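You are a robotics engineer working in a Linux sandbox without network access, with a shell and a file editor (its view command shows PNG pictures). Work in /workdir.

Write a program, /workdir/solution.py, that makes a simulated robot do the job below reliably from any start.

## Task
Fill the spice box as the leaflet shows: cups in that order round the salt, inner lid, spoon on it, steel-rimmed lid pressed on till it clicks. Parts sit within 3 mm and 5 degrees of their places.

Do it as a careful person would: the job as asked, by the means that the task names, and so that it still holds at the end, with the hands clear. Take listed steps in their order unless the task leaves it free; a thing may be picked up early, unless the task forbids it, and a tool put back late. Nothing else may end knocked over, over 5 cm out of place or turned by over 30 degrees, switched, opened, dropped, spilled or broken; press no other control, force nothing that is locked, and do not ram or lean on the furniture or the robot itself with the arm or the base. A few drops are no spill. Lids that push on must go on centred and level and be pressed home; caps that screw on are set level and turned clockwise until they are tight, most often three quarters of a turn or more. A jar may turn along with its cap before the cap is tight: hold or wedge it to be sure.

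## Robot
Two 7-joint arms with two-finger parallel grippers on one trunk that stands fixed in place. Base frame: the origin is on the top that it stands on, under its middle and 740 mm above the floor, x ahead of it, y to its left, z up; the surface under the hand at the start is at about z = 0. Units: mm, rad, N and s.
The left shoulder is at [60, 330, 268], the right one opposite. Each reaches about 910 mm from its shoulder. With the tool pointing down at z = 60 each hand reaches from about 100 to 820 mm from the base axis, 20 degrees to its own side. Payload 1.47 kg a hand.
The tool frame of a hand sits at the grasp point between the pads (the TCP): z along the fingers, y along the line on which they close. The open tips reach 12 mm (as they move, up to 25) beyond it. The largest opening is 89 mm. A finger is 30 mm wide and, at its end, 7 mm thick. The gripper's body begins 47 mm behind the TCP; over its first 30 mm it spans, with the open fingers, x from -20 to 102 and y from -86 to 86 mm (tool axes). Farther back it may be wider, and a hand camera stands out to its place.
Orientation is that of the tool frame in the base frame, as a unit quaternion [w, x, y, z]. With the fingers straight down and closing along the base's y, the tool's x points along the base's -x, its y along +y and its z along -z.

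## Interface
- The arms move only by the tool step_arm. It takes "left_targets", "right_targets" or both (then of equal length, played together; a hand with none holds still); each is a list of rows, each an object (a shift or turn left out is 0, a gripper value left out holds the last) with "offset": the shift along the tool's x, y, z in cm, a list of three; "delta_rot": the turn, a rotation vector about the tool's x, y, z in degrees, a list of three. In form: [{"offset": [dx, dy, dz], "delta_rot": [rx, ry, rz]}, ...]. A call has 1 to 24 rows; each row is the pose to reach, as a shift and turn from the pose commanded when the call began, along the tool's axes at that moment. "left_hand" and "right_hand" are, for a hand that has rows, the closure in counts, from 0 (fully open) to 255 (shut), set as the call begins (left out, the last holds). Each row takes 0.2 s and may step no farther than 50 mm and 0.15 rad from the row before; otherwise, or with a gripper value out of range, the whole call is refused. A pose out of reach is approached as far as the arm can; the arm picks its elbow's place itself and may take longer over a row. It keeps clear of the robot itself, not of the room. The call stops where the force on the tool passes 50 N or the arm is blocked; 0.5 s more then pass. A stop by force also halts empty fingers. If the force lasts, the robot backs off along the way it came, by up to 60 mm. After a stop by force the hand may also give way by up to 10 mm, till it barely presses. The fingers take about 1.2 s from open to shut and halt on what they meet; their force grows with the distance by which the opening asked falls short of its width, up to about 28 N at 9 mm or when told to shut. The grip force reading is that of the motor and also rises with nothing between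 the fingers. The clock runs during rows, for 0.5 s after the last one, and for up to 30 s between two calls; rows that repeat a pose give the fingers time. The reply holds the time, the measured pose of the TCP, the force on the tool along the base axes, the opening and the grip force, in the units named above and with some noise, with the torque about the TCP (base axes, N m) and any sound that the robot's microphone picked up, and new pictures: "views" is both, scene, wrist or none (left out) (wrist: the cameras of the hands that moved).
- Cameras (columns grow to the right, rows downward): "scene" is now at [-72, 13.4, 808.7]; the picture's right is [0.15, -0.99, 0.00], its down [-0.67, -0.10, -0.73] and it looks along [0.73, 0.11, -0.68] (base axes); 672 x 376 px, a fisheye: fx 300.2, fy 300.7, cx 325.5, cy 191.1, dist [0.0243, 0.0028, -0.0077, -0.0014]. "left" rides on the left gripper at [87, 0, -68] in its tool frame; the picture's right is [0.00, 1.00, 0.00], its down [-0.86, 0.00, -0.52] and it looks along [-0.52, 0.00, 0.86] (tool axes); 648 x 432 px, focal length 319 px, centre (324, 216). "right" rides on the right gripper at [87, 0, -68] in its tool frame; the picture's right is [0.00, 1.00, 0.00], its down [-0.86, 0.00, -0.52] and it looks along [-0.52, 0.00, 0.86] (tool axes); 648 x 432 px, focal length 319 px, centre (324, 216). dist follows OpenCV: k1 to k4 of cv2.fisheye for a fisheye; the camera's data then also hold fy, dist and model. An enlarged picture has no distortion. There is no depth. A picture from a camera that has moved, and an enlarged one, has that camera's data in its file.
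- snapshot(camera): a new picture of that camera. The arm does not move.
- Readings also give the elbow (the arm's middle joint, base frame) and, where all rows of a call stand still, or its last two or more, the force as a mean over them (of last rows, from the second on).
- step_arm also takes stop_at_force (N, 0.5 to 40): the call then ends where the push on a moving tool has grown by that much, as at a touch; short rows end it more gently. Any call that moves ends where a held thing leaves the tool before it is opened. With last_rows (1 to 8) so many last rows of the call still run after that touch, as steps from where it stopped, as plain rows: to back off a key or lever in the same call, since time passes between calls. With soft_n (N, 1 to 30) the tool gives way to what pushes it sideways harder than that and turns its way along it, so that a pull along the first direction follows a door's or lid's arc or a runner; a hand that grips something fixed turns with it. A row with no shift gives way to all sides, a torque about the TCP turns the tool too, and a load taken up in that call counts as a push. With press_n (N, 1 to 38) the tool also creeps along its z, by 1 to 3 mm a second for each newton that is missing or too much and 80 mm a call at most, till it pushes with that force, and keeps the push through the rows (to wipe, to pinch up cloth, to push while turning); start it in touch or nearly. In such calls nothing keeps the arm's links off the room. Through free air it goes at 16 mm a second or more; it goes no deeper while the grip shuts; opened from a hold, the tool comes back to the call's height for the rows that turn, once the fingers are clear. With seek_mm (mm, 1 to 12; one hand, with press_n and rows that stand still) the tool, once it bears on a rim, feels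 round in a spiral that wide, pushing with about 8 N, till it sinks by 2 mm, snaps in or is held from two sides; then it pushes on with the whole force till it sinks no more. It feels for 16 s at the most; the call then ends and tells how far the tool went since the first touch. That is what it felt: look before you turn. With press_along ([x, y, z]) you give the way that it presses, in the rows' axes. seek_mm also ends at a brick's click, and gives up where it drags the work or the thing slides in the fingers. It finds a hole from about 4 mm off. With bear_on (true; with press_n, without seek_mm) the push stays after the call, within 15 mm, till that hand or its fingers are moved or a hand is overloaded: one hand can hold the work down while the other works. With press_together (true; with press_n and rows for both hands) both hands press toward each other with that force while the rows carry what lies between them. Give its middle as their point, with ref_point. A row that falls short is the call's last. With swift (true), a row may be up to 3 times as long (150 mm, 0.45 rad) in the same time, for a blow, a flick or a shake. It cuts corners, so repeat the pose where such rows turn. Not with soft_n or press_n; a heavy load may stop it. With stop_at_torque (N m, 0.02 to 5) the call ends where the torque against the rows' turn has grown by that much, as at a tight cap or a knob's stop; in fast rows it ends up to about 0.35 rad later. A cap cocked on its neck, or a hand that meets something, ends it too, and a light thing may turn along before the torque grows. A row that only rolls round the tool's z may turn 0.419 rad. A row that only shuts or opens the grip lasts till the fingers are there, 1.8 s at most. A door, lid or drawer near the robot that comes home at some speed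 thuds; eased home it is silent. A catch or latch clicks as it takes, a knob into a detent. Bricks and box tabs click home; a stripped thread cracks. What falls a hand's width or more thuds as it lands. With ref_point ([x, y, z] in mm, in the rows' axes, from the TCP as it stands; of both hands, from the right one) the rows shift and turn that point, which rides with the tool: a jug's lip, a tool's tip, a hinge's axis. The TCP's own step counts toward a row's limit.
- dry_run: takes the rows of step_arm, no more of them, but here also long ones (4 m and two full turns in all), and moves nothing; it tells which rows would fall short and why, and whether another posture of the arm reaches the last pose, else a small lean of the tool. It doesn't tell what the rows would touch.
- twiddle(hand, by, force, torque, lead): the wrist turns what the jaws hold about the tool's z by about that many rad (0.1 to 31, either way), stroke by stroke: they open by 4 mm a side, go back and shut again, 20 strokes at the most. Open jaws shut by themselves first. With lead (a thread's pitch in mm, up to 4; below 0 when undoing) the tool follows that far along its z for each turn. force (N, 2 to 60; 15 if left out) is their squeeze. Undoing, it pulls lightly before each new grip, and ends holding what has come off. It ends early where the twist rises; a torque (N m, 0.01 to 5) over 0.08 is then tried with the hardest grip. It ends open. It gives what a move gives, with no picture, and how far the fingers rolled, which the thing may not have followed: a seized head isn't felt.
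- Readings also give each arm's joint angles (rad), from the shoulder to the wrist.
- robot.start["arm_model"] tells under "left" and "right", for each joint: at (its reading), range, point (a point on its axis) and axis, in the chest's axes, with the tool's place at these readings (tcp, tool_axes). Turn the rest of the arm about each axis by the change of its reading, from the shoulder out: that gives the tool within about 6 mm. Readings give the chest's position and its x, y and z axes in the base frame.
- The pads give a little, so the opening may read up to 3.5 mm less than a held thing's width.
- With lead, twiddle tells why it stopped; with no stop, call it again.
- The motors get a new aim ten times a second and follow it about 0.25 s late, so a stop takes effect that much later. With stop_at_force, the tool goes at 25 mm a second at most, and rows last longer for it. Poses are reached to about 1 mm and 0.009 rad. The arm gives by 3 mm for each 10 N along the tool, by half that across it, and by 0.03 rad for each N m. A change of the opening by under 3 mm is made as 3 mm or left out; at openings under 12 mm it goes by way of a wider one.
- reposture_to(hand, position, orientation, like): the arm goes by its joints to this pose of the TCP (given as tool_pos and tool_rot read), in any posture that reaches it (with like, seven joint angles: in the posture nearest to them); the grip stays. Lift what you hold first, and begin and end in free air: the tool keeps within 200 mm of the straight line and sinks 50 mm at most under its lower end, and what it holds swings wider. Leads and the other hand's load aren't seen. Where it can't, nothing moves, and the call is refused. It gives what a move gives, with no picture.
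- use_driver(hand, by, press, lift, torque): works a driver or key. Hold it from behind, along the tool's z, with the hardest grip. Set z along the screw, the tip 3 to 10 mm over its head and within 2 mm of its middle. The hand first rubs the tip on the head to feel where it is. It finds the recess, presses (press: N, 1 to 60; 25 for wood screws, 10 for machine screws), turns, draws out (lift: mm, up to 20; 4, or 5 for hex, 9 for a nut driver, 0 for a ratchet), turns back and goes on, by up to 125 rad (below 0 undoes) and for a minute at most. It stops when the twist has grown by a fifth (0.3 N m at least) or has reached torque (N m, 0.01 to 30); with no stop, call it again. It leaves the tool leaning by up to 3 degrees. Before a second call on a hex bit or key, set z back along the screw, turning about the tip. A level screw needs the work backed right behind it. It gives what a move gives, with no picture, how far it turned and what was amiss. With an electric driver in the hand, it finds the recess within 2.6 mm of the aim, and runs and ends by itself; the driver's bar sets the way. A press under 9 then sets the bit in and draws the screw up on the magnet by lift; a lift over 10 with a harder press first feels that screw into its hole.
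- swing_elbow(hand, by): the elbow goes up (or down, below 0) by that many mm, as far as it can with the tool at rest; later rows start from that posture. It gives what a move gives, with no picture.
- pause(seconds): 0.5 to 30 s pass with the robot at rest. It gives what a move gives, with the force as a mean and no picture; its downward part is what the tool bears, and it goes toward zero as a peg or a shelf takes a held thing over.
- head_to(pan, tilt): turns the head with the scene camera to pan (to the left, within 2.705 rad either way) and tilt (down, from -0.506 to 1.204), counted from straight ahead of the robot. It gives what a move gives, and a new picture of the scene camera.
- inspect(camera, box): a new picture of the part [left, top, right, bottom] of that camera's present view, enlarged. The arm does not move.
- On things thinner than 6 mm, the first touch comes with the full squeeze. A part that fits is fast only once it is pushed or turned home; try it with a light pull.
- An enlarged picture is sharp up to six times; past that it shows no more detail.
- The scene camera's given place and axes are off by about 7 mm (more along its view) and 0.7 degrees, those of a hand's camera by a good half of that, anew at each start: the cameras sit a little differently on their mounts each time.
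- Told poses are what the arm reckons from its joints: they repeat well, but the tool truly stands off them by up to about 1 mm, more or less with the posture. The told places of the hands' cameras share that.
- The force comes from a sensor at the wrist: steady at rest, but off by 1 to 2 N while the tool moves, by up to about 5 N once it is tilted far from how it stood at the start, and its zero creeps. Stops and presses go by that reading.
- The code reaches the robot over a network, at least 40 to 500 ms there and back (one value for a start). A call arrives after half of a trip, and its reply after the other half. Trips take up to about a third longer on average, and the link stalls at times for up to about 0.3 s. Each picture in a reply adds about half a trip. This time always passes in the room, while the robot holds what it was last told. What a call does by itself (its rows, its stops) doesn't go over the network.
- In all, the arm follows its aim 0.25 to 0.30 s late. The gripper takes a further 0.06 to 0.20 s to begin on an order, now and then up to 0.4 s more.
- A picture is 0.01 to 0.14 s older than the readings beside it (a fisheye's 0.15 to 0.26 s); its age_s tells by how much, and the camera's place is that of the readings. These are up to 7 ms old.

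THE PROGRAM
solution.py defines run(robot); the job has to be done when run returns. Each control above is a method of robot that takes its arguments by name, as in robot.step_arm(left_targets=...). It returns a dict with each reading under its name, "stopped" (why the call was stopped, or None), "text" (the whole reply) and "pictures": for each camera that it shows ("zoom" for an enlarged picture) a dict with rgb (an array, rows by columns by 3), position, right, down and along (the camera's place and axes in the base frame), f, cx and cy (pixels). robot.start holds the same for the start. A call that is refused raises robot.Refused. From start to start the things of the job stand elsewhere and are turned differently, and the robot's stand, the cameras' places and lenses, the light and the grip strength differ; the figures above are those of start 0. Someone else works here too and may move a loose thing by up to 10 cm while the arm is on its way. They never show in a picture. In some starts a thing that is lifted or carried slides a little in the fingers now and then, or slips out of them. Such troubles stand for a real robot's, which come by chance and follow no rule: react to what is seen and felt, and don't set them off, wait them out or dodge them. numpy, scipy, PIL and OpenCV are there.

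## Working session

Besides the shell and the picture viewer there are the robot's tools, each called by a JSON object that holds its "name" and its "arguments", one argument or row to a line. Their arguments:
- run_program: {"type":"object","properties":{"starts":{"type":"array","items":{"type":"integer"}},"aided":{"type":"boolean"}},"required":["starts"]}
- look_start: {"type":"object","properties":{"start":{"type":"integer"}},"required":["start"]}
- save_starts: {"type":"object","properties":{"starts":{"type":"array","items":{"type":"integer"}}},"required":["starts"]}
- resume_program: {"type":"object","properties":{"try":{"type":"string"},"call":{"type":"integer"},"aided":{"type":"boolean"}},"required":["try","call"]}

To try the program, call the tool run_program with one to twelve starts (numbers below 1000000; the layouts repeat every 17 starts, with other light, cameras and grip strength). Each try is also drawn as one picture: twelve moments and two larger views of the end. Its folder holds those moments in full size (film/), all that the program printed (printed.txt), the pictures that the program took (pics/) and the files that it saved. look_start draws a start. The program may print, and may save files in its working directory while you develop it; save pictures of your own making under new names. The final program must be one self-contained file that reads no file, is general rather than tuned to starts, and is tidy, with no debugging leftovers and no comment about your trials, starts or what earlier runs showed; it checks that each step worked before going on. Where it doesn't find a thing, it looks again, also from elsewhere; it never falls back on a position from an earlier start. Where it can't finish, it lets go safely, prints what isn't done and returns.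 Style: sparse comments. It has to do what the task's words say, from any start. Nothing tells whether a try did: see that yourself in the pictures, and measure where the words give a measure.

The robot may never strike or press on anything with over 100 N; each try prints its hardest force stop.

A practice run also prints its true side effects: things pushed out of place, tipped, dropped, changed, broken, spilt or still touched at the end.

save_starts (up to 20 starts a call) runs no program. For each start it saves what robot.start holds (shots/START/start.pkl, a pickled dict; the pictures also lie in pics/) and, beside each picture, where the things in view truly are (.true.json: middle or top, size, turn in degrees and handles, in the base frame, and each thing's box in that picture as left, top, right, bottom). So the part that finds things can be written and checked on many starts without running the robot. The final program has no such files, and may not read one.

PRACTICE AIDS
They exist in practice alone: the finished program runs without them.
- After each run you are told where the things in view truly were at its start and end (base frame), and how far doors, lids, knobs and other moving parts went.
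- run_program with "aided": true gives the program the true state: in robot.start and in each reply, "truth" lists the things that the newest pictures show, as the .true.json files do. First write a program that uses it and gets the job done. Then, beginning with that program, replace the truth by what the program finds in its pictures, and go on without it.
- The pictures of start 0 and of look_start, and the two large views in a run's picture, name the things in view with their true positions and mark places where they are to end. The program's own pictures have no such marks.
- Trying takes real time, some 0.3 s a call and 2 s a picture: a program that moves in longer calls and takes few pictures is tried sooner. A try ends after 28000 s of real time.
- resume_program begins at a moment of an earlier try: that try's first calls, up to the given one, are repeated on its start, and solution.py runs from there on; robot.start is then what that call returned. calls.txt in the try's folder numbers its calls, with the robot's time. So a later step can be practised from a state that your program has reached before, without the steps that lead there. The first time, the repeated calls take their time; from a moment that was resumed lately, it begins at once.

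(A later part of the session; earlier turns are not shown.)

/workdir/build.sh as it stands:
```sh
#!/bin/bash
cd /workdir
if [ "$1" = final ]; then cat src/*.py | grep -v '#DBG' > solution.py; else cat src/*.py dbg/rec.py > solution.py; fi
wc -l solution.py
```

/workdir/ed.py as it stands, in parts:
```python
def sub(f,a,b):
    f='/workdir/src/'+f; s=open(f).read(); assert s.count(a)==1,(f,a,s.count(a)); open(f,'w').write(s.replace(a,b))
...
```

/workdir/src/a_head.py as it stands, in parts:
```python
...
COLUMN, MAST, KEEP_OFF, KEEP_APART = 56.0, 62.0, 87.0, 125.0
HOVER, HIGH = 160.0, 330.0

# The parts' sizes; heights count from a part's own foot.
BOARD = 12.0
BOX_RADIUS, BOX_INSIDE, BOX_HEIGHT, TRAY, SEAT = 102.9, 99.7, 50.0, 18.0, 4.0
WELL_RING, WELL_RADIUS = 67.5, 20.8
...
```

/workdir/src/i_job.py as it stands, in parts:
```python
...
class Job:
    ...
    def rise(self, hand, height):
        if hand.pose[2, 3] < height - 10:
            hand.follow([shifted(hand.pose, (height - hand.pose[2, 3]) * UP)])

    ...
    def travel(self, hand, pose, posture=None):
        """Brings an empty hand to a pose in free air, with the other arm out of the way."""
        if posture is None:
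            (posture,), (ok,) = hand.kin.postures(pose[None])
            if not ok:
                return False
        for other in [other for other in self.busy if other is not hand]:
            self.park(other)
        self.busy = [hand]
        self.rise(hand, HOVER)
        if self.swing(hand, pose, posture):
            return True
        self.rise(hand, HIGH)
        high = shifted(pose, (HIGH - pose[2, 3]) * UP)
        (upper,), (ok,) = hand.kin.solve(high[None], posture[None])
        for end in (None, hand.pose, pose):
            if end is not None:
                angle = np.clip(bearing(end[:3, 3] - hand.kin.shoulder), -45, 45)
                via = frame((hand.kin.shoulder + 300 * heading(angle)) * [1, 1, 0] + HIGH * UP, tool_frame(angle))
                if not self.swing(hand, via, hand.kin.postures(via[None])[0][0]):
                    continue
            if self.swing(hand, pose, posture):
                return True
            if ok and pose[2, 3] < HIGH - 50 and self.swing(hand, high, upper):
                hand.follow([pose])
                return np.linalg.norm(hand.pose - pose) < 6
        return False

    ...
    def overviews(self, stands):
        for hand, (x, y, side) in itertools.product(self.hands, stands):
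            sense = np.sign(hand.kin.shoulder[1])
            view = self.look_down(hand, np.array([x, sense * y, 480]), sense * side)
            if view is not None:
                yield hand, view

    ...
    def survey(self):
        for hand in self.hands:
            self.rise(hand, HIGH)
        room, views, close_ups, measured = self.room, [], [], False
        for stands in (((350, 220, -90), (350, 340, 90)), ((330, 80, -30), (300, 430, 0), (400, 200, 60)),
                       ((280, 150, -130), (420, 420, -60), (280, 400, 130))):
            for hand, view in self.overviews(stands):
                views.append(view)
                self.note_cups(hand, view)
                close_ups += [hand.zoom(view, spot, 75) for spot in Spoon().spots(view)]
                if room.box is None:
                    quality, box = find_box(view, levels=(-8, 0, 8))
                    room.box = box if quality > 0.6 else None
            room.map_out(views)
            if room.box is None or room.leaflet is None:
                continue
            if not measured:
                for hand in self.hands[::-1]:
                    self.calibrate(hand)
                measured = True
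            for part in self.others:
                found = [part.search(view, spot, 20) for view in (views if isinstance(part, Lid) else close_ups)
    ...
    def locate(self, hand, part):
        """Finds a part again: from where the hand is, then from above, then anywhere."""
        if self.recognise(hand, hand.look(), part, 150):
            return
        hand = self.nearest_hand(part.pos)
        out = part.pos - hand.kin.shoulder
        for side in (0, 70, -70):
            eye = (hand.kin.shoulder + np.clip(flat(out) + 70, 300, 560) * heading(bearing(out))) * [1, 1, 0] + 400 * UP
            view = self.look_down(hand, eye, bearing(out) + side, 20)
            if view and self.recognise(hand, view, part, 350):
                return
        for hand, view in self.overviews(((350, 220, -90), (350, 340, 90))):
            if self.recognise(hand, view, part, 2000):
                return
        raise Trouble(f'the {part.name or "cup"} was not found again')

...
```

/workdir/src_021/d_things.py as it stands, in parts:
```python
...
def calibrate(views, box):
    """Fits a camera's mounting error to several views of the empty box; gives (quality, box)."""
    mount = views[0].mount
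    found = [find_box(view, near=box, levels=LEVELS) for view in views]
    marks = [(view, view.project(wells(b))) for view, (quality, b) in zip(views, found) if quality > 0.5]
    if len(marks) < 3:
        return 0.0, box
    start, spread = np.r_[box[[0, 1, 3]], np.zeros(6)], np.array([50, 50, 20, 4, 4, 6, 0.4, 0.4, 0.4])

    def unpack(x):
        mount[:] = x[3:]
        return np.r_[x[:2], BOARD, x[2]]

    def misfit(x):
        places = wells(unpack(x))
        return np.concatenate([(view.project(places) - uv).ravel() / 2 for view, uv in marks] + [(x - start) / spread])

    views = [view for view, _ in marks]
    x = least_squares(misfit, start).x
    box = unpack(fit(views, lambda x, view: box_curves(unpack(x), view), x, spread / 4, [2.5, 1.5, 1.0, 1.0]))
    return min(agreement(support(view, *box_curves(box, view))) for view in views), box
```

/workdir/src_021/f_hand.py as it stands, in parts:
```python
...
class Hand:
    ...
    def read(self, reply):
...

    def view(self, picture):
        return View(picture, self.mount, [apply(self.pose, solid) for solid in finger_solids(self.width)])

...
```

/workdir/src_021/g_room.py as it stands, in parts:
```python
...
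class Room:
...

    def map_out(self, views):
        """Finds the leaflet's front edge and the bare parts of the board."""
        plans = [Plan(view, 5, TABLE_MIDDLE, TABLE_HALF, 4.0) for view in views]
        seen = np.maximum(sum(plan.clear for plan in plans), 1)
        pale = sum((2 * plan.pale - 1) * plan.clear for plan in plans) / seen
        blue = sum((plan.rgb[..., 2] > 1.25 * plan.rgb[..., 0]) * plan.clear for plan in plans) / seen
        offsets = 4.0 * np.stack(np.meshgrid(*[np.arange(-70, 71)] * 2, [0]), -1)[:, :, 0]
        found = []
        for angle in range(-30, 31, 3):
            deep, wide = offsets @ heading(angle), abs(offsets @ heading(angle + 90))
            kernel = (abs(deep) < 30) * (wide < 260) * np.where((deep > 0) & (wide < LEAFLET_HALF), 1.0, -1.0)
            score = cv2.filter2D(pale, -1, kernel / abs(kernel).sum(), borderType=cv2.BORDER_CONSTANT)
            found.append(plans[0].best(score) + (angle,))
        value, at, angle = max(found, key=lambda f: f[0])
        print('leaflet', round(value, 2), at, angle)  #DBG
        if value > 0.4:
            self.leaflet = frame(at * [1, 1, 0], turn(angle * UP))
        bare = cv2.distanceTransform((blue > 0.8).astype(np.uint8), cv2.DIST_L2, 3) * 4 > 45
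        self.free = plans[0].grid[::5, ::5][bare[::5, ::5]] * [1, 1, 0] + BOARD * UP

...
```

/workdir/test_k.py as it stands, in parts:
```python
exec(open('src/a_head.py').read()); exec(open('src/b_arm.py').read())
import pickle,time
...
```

```bash
cd /workdir && grep -h "^leaflet" runs/02[0-3]*/printed.txt | awk '{print $2}' | sort | uniq -c | tr '\n' ';'; echo; grep "^leaflet" runs/02[0-3]*/printed.txt | awk '$2<0.66' ; cat ed.py; cat src/e_parts.py
```

```text
      1 0.44;      1 0.49;      1 0.63;      1 0.64;      1 0.67;      3 0.68;      2 0.69;      2 0.7;      1 0.71;      1 0.72;      2 0.73;      1 0.74;      2 0.75;      5 0.76;      6 0.77;      4 0.78;      3 0.79;      2 0.8;      4 0.81;      3 0.82;      2 0.83;      2 0.84;      1 0.87;
runs/021_start155/printed.txt:leaflet 0.63 [534. 156.   5.] 0
runs/023_start172/printed.txt:leaflet 0.64 [550. 152.   5.] 0
runs/023_start183/printed.txt:leaflet 0.44 [274. 120.   5.] -27
runs/023_start183/printed.txt:leaflet 0.49 [266.  96.   5.] -24
def sub(f,a,b):
    f='/workdir/src/'+f; s=open(f).read(); assert s.count(a)==1,(f,a,s.count(a)); open(f,'w').write(s.replace(a,b))
def cut(f,a,b,new):
    f='/workdir/src/'+f; s=open(f).read(); i=s.index(a); k=s.index(b,i) if b else len(s); open(f,'w').write(s[:i]+new+s[k:])


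# ---------------------------------------------------------------- loose parts

def cone(eye, upper, lower, count):
    """Upper circle, lower circle and flanks of a round body given by two (radius, height), and where its wall shows."""
    (r1, z1), (r0, z0) = upper, lower
    circles = np.vstack([circle(z1 * UP, r1, count), circle(z0 * UP, r0, count // 2)])
    taper = (r1 - r0) / (z1 - z0)
    cos = (r1 + taper * (eye[2] - z1)) / max(flat(eye), 1e-6)
    a, b = heading(bearing(eye) + np.degrees(np.arccos(np.clip(cos, -1, 1))) * np.array([1, -1]))
    flanks = [segment(r0 * a + z0 * UP, r1 * a + z1 * UP, count // 4), segment(r1 * b + z1 * UP, r0 * b + z0 * UP, count // 4)]
    sight = unit(eye - circles[:, :3])
    wall = (np.sum((np.cross(circles[:, 3:], UP) - taper * UP) * sight, 1) > 0)
    end_on = abs(np.sum(circles[:, 3:] * sight, 1)) > 0.9
    return np.vstack([circles] + flanks), np.r_[wall, np.full(count // 2, cos < 0.75)], np.r_[end_on, np.zeros(count // 2, bool)]


def tilted(tilt, step=360):
    return [turn(tilt * heading(a)) for a in range(0, 360, step)]


class Part:
    """A loose part. Its pose has z along its axis; curves() gives its edges in its own frame, the telling ones first."""
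    name = None
    pose = None
    quality = 0.0
    held = boxed = False
    cell, reach = 1.0, 2.5
    enough = 0.5
    view = None
    detours, missed = 0, ()
    raised, drop = 0.0, 0.0  # how far above a floor it may lie, and from how high it may be let go
    skim = 0.0  # up to this height the fingertips may seem to reach into what the part lies on
    slack = 3.0  # how far from its place it may sit; a smaller value is eased with each try

    @property
    def pos(self):
        return self.pose[:3, 3]

    @property
    def tilt(self):
        return between(self.pose[:3, 2], UP)

    @property
    def lying(self):
        return bool(self.pose[2, 2] < 0.5)

    @property
    def inverted(self):
        return bool(self.pose[2, 2] < -0.7)

    @property
    def lowest(self):
        return apply(self.pose, self.outline())[:, 2].min()

    @property
    def opening(self):
        return self.width + 20

    def at(self, pose):
        other = copy.copy(self)
        other.pose = pose
        return other

    def edges(self, pose, view):
        curve, kind, facing = self.curves((view.eye - pose[:3, 3]) @ pose[:3, :3])
        return np.hstack([apply(pose, curve[:, :3]), curve[:, 3:] @ pose[:3, :3].T]), kind, facing

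    def steering(self, count):
        return np.ones(count, bool)

    def fitted(self, views, spread, reach=2.5, axes=np.eye(3)):
        """A copy moved onto the edges in the views; `spread` is the doubt in its shift and turn along the axes."""
        def pose(x):
            return frame(self.pos + axes @ x[:3], turn(axes @ x[3:]) @ self.pose[:3, :3])

        def model(x, view):
            curve, kind, facing = self.edges(pose(x), view)
            return curve, kind, facing & self.steering(len(curve))

        x = fit(views, model, np.zeros(6), spread, [r for r in (6, 4, 2.5) if r <= reach] + [1.5, 1.0])
        found = self.at(pose(x))
        found.quality = min(found.rate(support(view, *self.edges(found.pose, view))) for view in views)
        return found

    def in_hand(self, view, axes):
        """The best fit of a held part, which may have slid between the pads."""
        found = []
        for slide in itertools.product((0, -4, 4), (0,), (0, 4, 8)):
            guess = self.at(shifted(self.pose, axes @ slide))
            guess.held = True
            found.append(guess.fitted([view], self.play, 4, axes))
        return max(found, key=lambda part: part.quality - 0.025 * np.linalg.norm(part.pos - self.pos))

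    def search(self, view, near, within, floors=(0, BOARD)):
        """The best match within some distance of a point, over the ways in which the part may rest."""
        def merit(part):
            return part.quality + 0.05 * (part.tilt < 1.5) - 0.05 * (36 < part.tilt < 70) - max(floors[0] - 2 - part.lowest, 0) / 40

        anchor = view.onto(near, floors[-1] + 13)
        plan = Plan(view, anchor[2], anchor, within + 1.2 * self.radius + 25, self.cell)
        inside = flat(plan.grid - anchor) < within
        found = []
        if self.pose is not None and flat(view.onto(self.pos, anchor[2]) - anchor) < within:
            found.append(self.fitted([view], FREE, 4))
        for stances, spread in self.stances():
            for floor in floors:
                scored = []
                for part, rot in stances:
                    height = floor + self.raised * (rot[2, 2] > 0.99) - (part.outline() @ rot[2]).min()
                    curve, _, facing = part.edges(frame(view.onto(anchor, height), rot), view)
                    value, place = plan.best(plan.match(curve[facing], anchor) * inside)
                    scored.append((value, part.at(frame(view.onto(place, height), rot))))
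                found += [guess.fitted([view], spread, self.reach) for _, guess in sorted(scored, key=lambda s: -s[0])[:3]]
            if max(map(merit, found)) > 0.88:
                return max(found, key=merit)
        found += [guess.fitted([view], FREE) for guess in max(found, key=merit).lookalikes(view)]
        return max(found, key=merit)

    def lookalikes(self, view):
        """Other poses that show much the same edges: nearer and farther ones."""
        return [self.at(shifted(self.pose, by * unit(view.eye - self.pos))) for by in (-7, 7, 14)]

    def pinches(self, rots, point, depth):
        """Tool poses in the part's frame with the fingertips `depth` past a point."""
        return frame(point - rots[:, :, 2] * (tip_reach(self.width) - depth), rots)

    def span(self, grip):
        return self.width

    def asides(self):
        """How it may be left on a bare spot, as (cost, number of grips to try, tilts at which it is let go)."""
        return []


class Cup(Part):
    """Its frame lies halfway up its axis."""
    colour = None
    cell = 0.8
    enough = 0.66
    play, entry = [3, 0.5, 3, 1, 4, 1], 18

    def __init__(self, big=None):
        self.big = big
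        self.radius = rim_radius(big is not False) + RIM_HALF
        self.width = 2 * self.radius

    @property
    def rim(self):
        return self.pos + CUP_HEIGHT / 2 * self.pose[:3, 2]

    def curves(self, eye):
        radius, top = rim_radius(self.big), CUP_HEIGHT / 2
        mouth = eye[2] - top > 0.1 * np.linalg.norm(eye)
        foot = (radius - 4.2, -top) if between(eye, -UP) < 50 else (radius - 3.4, -16.3)
        ends = ((radius, top), (radius - 2.6, -15.0)) if mouth else ((radius + 0.45, top + 0.7), foot)
        body, facing, end_on = cone(eye, *ends, 64)
        facing[:64] |= mouth
        facing[64:96] |= eye[2] < -top
        fill = circle((top - FILL_DEPTH) * UP, radius - 1.15, 32)
        through = fill[:, :3] + (eye - fill[:, :3]) * FILL_DEPTH / max(eye[2] - top + FILL_DEPTH, 1)
        kind = np.r_[np.full(64, RIM_HALF * mouth), np.zeros(96)]
        return np.vstack([body, fill]), kind, np.r_[facing & ~end_on, mouth & (flat(through) < radius - 1.5)]

    def steering(self, count):
        return (self.lying or self.held) | (np.arange(count) < 64)

    def rate(self, seen):
        if self.inverted:
            return 0.6 * agreement(seen, slice(64, 96), 0.6) + 0.4 * agreement(seen)
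        if self.lying:
            return agreement(seen)
        return 0.7 * agreement(seen, slice(64), 0.6) + 0.3 * agreement(seen, slice(64, None), 0.1)

    def stances(self):
        cups = [Cup(False), Cup(True)] if self.big is None else [self]
        groups = [(tilted(0), UPRIGHT), (tilted(7, 60) + tilted(16, 30) + tilted(27, 20), FREE),
                  (tilted(84, 12), RESTING), (tilted(180), INVERTED)]
        if self.boxed:
            groups += [(tilted(tilt, 15), FREE) for tilt in (55, 115, 145)]
        return [(list(itertools.product(cups, rots)), spread) for rots, spread in groups]

    def lookalikes(self, view):
        """A rim on its own also allows the pose that is mirrored about the line of sight."""
        rot = turn(180 * unit(view.eye - self.rim)) @ self.pose[:3, :3]
        return super().lookalikes(view) + [self.at(frame(self.rim - CUP_HEIGHT / 2 * rot[:, 2], rot))] * (not self.lying)

    def spots(self, view):
        """Level rims, and other places with edges that run in all directions; none amid pale things."""
        plan = Plan(view, 25, TABLE_MIDDLE, TABLE_HALF, 2.0)
        allowed = (plan.mean(plan.pale, 64) < 0.55) * plan.clear
        anchor = np.r_[view.eye[:2], plan.z]
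        ring = np.maximum(*(plan.match(circle(anchor + 15 * UP, rim_radius(big), 64), anchor) for big in (False, True)))
        rims = [at for _, at in plan.peaks(ring * allowed, 0.6, 20)]
        gy, gx = np.gradient(cv2.GaussianBlur(np.log(plan.rgb + 12), (0, 0), 0.8), axis=(0, 1))
        c, s, power = (gx * gx - gy * gy).sum(2), (2 * gx * gy).sum(2), (gx * gx + gy * gy).sum(2)
        c, s, power = (plan.mean(layer / (power + 0.004), 28) for layer in (c, s, power))
        blobs = plan.peaks(gaussian_filter(power - np.hypot(c, s), 3) * allowed, 0.42, 20)
        return rims + [at for _, at in blobs if all(flat(at - rim) > 25 for rim in rims)]

    def grips(self):
        """By the rim, straight or pitched about the line on which the fingers close; and their costs.

        A cup that has fallen over can also be taken by its waist or its foot, or between its ends."""
        top, up = CUP_HEIGHT / 2, bearing(self.pose[2, :3])
        if self.inverted:
            ways = list(itertools.product(range(0, 360, 15), (155, -155, 145, -145, 135, -135, 180), (-5,)))
        elif self.lying:
            holds = [(pitch, top) for pitch in range(36, 61, 6)] + list(itertools.product(range(72, 135, 6), (4, -9)))
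            ways = [(up + 90 + 90 * way, way * pitch, height) for way in (1, -1) for pitch, height in holds]
        else:
            pitches = (0, -12, 12, -24, 24, -34) + ((34, -44, 44, -56) if self.tilt > 12 else ())
            ways = [(side, pitch, top) for side in range(0, 360, 15) for pitch in pitches]
        _, pitches, heights = np.array(ways).T
        rots = np.array([tool_frame(side, pitch) for side, pitch, _ in ways])
        grips = self.pinches(rots, heights[:, None] * UP, 9.0 if self.lying else CUP_HOLD)
        costs = np.minimum(abs(pitches), 60) / 15 + (heights < 0)
        if self.lying and not self.inverted:
            ends = [(tool_frame(up + 180 + lean, 90) @ turn([0, 0, roll]), side) for lean in (0, -12, 12, -24, 24)
                    for roll in (90, -90) for side in (1, -1)]
            rots = np.array([rot for rot, _ in ends])
            points = np.array([side * (self.radius - 13) * rot[:, 0] for rot, side in ends])
            grips, costs = np.r_[grips, self.pinches(rots, points, 4)], np.r_[costs, np.full(len(ends), 9)]
        return grips, costs

    def span(self, grip):
        return CUP_HEIGHT if abs(grip[2, 1]) > 0.7 else self.width

    def asides(self):
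        """From a small tilt it drops onto its foot, from a large one onto its side."""
        ways = [(5 + 8 * self.detours, 14, (0, 12, 24)), (10 + 16 * self.detours, 10, (83, 95, 107)), (60, 6, (180,))]
        return ways[:1 + self.lying + self.inverted]

    def posts(self):
        lean = flat(self.pose[:3, 2])
        return [[*self.pos[:2], self.radius + 8 * np.sqrt(lean), self.rim[2] + self.radius * lean]]

    def outline(self):
        top = CUP_HEIGHT / 2 * UP
        return np.vstack([circle(top, self.radius, 12), circle(-top, self.radius - 3.5, 12)])[:, :3]

    def colour_in(self, view):
        """Hue, brightness and graininess of the filling, if enough of it shows past the rim."""
        eye = (view.eye - self.pos) @ self.pose[:3, :3] - (CUP_HEIGHT / 2 - FILL_DEPTH) * UP
        if self.lying or between(eye, UP) > 52:
            return None
        steps = np.arange(-10, 10.1, 0.5)
        grid = np.stack(np.meshgrid(steps, steps, [CUP_HEIGHT / 2 - FILL_DEPTH]), -1)[:, :, 0]
        grid[..., :2] -= FILL_DEPTH / 2 * eye[:2] / eye[2]
        image = np.log(sample(view.smooth, view.project(apply(self.pose, grid))) + 6)
        red, green, blue = np.median(image, axis=(0, 1))
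        grain = gaussian_filter(image.mean(2), 1.5) - gaussian_filter(image.mean(2), 5)
        return np.array([red - green, green - blue, green, np.log(np.median(abs(grain)) + 0.004)])


class Lid(Part):
    """Its frame lies in the middle of its foot."""
    cell, reach = 1.5, 4

    def curves(self, eye):
        knob, facing, _ = cone(eye, *self.knob, 32)
        facing[:32] = ~facing[:32]
        rings = [circle(height * UP, radius, 96) for radius, height, _ in self.rings]
        kind = np.r_[np.ones(len(knob)), np.repeat([r[2] for r in self.rings], 96)]
        return np.vstack([knob] + rings), kind, np.r_[facing, np.ones(96 * len(rings), bool)]

    def steering(self, count):
        return np.arange(count) < 160

    def rate(self, seen):
        return np.sqrt(agreement(seen, slice(64), 0.15) * agreement(seen, slice(64, 160)))

    def stances(self):
        leaning = tilted(6, 45) + tilted(12, 36) + tilted(18, 24) + tilted(24, 20) + tilted(30, 20)
        return [([(self, rot) for rot in rots], spread) for rots, spread in ((tilted(0), LEVEL), (leaning, FREE))]

    def spots(self, view):
        """Dark grey dots of the knob's size, first those in the middle of a large circle."""
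        plan = Plan(view, BOARD + 0.8 * self.height, TABLE_MIDDLE, TABLE_HALF, 2.0)
        red, _, blue = np.log(plan.rgb.transpose(2, 0, 1) + 12)
        dot, tint = plan.mean(blue, self.width / 3), abs(plan.mean(red - blue, self.width / 3))
        steps = np.rint(heading(np.arange(0, 360, 30))[:, :2] * self.width / plan.cell).astype(int)
        around = np.sort([np.roll(dot, step, (0, 1)) for step in steps], 0)[1]
        knob = (around - dot - tint) * (plan.mean(plan.clear, self.width) > 0.99)
        anchor = np.r_[view.eye[:2], plan.z]
        ring = maximum_filter(plan.match(circle(anchor, self.rings[-1][0], 240), anchor, 0.5), 15)
        score = (knob > 0.03) * (ring + 0.2 * np.tanh(knob / 0.2))
        return [at - 0.8 * self.height * UP for _, at in plan.peaks(score, 0.05, 30)[:6]]

    def grips(self):
        rots = np.array([tool_frame(side) for side in range(0, 360, 20)])
        return self.pinches(rots, self.height * UP, self.depth), np.zeros(len(rots))

    def posts(self):
        x, y, z = self.pos
        edge = self.rings[0][1] + 1 + self.radius * flat(self.pose[:3, 2])
        return [[x, y, self.radius, z + edge], [x, y, self.width / 2, z + self.height]]

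    def outline(self):
        return circle(0, self.radius, 24)[:, :3]


class InnerLid(Lid):
    name, radius, width, height, depth = 'inner lid', 98.5, 18.0, 21.0, 14.0
    play, entry = [3, 0.5, 3, 0.5, 1, 0.5], 18
    knob, rings = ((9.0, 19.6), (8.0, 4.5)), [(98.5, 8.0, 0)]

    def rate(self, seen):
        """The clear sheet hardly shows against the box, only the knob."""
        covering = self.boxed and self.pos[2] < 70 and self.tilt < 6
        return max(super().rate(seen), 0.8 * covering * agreement(seen, slice(64), 0.15))


class OuterLid(Lid):
    name, radius, width, height, depth = 'steel-rimmed lid', 107.0, 28.3, 48.0, 18.0
    play, entry = [3, 0.7, 3, 1, 2, 1], 14
    knob, rings = ((14.0, 45.2), (13.2, 28.0)), [(94.0, 24.8, 1), (105.0, 24.5, -1)]


class Spoon(Part):
    """Its frame lies in the middle of its underside, x toward the bowl."""
    name, radius, width, height = 'spoon', 41.0, 9.0, 11.0
    entry, skim, slack, raised, drop = 10, 10.0, 1.3, 4.0, 12.0
    bowl = np.array([29.0, 0, 0])

    @property
    def opening(self):
        return self.width + (18 if self.lying else 11)

    def curves(self, eye):
        """The outlines of the bowl and the handle, then the bowl's floor, which tells which side is up."""
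        bowl, outside, _ = cone(eye - self.bowl, (12.1, 11.2), (10.0, 0.0), 32)
        outside[:48] ^= np.repeat([eye[2] > self.height, eye[2] < 0], [32, 16])
        if between(eye, UP) < 55:
            outside = np.arange(64) < 32
        outside[:48] &= bowl[:48, 0] > -9
        out = unit(np.cross([1, 0, 0], eye))
        a, b = 2.2 * UP + np.outer([1, -1], 1.1 * out + [0, 3.3, 0.8] * np.tanh(8 * out))
        tail, neck, face = np.array([[-40.6, 0, 0], [17, 0, 0], [0, 0, 2 * np.tanh(4 * unit(eye)[2])]])
        handle = [segment(a + neck, a + tail, 18), segment(a + tail + face, b + tail + face, 12), segment(b + tail, b + neck, 18)]
        floor = circle(3.2 * UP, 9.0, 24) if eye[2] > 0 else circle(0, 10.0, 24)
        shift = np.r_[self.bowl, 0, 0, 0]
        curves = np.vstack([bowl + shift, *handle, floor + shift])
        through = flat(curves[:, :3] + (eye - curves[:, :3]) * 8 / max(eye[2], 1) - self.bowl)
        sight = through[112:] < 10.3 if eye[2] > 0 else np.full(24, between(eye, -UP) < 60)
        return curves, np.zeros(136), np.r_[outside, through[64:112] > 12.5, sight]

    def rate(self, seen):
        """Bowl up it shows far better than in any other way, so a poor match counts for less then."""
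        shares = [agreement(seen, slice(a, b), 0.25) for a, b in ((0, 64), (64, 112), (112, 136))]
        share = np.average(shares, weights=[2, 2, seen[1][112:].sum() > 5])
        return share if self.lying else min(share, 2 * share - 0.8)

    def stances(self):
        groups = [(np.eye(3), LEVEL)] + [(turn([0, pitch, 0]), FREE) for pitch in (11, -11)]
        groups += [(turn([0, -6, 0]) @ turn([roll, 0, 0]), RESTING) for roll in (82, -82, 180)]
        return [([(self, turn(a * UP) @ rot) for a in range(0, 360, 5)], spread) for rot, spread in groups]

    def in_hand(self, view, axes):
        """The fingers hide too much of it; it is measured once it lies on the lid."""
        return self

    def spots(self, view):
        """Middles of long brass-coloured patches."""
        plan = Plan(view, 25, TABLE_MIDDLE, TABLE_HALF, 1.5)
        red, green, blue = plan.rgb.transpose(2, 0, 1) + 6
        brass = (green > 1.5 * blue) & (red > green) & (red < 1.6 * green) & (plan.clear > 0)
        outlines = cv2.findContours(brass.astype(np.uint8), cv2.RETR_EXTERNAL, cv2.CHAIN_APPROX_NONE)[0]
        boxes = [cv2.minAreaRect(outline)[:2] for outline in outlines]
        return [plan.place(at) for at, size in boxes if 50 < max(size) * plan.cell < 140]

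    def grips(self):
        """By the handle's edges; one that lies on its side by the bowl."""
        rots = np.array([tool_frame(0), tool_frame(180)])
        if self.inverted:
            grips = [self.pinches(turn([0, pitch, 0]) @ rots, [-8, 0, -5], 0) for pitch in (132, 126)]
        elif self.lying:
            roll = -90 * np.sign(self.pose[2, 1])
            grips = [self.pinches(turn([roll, 0, 0]) @ rots, self.bowl + [x, 0, self.height / 2], 2) for x in (3, 11)]
        else:
            grips = [self.pinches(rots, [x, 0, 0], 2.5) for x in (0, -14, -28)]
        return np.concatenate(grips), np.ravel([[2 * k, 2 * k + 1] for k in range(len(grips))])

    def asides(self):
        return [(0, 4, (72, 80) if self.inverted else (50, 58))] * self.lying

    def posts(self):
        return [[x, y, 14, z + self.height] for x, y, z in apply(self.pose, np.outer([-1, 0, 1], self.bowl))]

    def outline(self):
        return np.vstack([circle(self.bowl, 10.3, 8)[:, :3], circle(self.bowl + self.height * UP, 12, 8)[:, :3],
                          [[-41, -4.5, 0], [-41, 4.5, 0]]])
```

```bash
cd /workdir && cp -r src src_023 && cat > e1.py <<'EOF'
from ed import *
sub('f_hand.py','''    def view(self, picture):''','''    def raise_elbow(self):
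        if abs(self.q[2]) > 0.8:
            self.read(self.robot.swing_elbow(hand=self.name, by=200))

    def view(self, picture):''')
sub('i_job.py','''        self.rise(hand, HIGH)
        high = ''','''        self.rise(hand, HIGH)
        hand.raise_elbow()
        high = ''')
sub('g_room.py','def map_out(self, views):','def map_out(self, views, least):')
sub('g_room.py','if value > 0.4:','if value > least:')
sub('i_job.py','''        for stands in (((350, 220, -90), (350, 340, 90)), ((330, 80, -30), (300, 430, 0), (400, 200, 60)),
                       ((280, 150, -130), (420, 420, -60), (280, 400, 130))):
''','''        for stands, least in zip(STANDS, (0.57, 0.52, 0.45)):
''')
sub('i_job.py','room.map_out(views)','room.map_out(views, least)')
sub('i_job.py','self.overviews(((350, 220, -90), (350, 340, 90)))','self.overviews(STANDS[0])')
sub('a_head.py','HOVER, HIGH = 160.0, 330.0\n','''HOVER, HIGH = 160.0, 330.0
# Rounds of overviews of the table: x, y and the camera's side for the left hand.
STANDS = (((350, 220, -90), (350, 340, 90)), ((330, 80, -30), (300, 430, 0), (400, 200, 60)),
          ((280, 150, -130), (420, 420, -60), (280, 400, 130)))
''')
sub('d_things.py','''    mount = views[0].mount
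    found''','''    found''')
sub('d_things.py','''        return 0.0, box
    start''','''        return 0.0, box
    mount = views[0].mount
    start''')
EOF
python e1.py; grep -n "map_out" -r src; cat dbg/rec.py; sed -n 1,200p runs/023_start179/printed.txt | grep -n "Trying\|DONE\|Stopped" | head -40
```

```text
src/i_job.py:140:            room.map_out(views, least)
src/g_room.py:22:    def map_out(self, views, least):


# ---- development recorder
import sys, pickle, traceback
_LOG, _TRUTH = [], {}
class _Spy:
    def __init__(self, robot):
        self._r = robot
    def __getattr__(self, name):
        f = getattr(self._r, name)
        if name in ('start', 'Refused'):
            return f
        def call(**kw):
            r = f(**kw)
            if r.get('truth') is not None:
                tr = r['truth']
                _TRUTH['now'] = {t['name']: t for t in (tr if isinstance(tr, list) else tr.get('things', []))}
            if r.get('stopped') and 'as much as was asked' not in r['stopped']:
                print('   STOP', r['stopped'][:200])
            for line in r['text'].split('\n'):
                if line.startswith('heard'):
                    print('   ', line)
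            return r
        return call
_view = Hand.view
def _spy_view(self, picture):
    f, names, part = sys._getframe(1), [], None
    while f is not None and f.f_code.co_name != 'run':
        names.append(f.f_code.co_name)
        if part is None and isinstance(f.f_locals.get('part'), Part):
            part = f.f_locals['part']
        f = f.f_back
    pic = {k: v for k, v in picture.items() if k != 'rgb'}
    pic['png'] = cv2.imencode('.png', picture['rgb'], [cv2.IMWRITE_PNG_COMPRESSION, 1])[1]
    _LOG.append(dict(stack=names, pic=pic, hand=self.name, pose=self.pose, width=self.width, mount=self.mount.copy(), truth=_TRUTH.get('now'),
                     part=part and dict(kind=type(part).__name__, name=part.name, pose=part.pose, big=getattr(part, 'big', None)),
                     box=_TRUTH['job'].room.box, placed=[p.name for p in _TRUTH['job'].placed], t=self.reply['t']))
    return _view(self, picture)
Hand.view = _spy_view
_init = Job.__init__
def _spy_init(self, robot):
    _TRUTH['job'] = self
    _init(self, robot)
Job.__init__ = _spy_init
_run = run
def run(robot):
    np.set_printoptions(suppress=True, linewidth=200)
    try:
        _run(_Spy(robot))
    except Exception:
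        traceback.print_exc(file=sys.stdout)
    pickle.dump(_LOG, open('log.pkl', 'wb'))
    print(' ' * 3000)
48:DONE salt 140.7
54:Trying again: the fingers missed the urad dal
67:DONE urad dal 190.9
77:DONE chilli powder 221.5
95:DONE mustard seed 273.8
102:Trying again: injected slip
108:Trying again: there was no way to take the turmeric
111:Trying again: there was no way to take the turmeric
114:Trying again: there was no way to take the turmeric
117:Trying again: there was no way to take the turmeric
120:Trying again: there was no way to take the turmeric
123:Trying again: there was no way to take the turmeric
126:Trying again: there was no way to take the turmeric
129:Trying again: there was no way to take the turmeric
132:Trying again: there was no way to take the turmeric
134:Stopped, because the turmeric could not be placed. Not done: turmeric, coriander seed, cardamom, red lentil, cumin seed, inner lid, spoon, steel-rimmed lid
```

```bash
cd /workdir && ./build.sh && python -c "import ast;ast.parse(open('solution.py').read())"
```

```text
1748 solution.py
```

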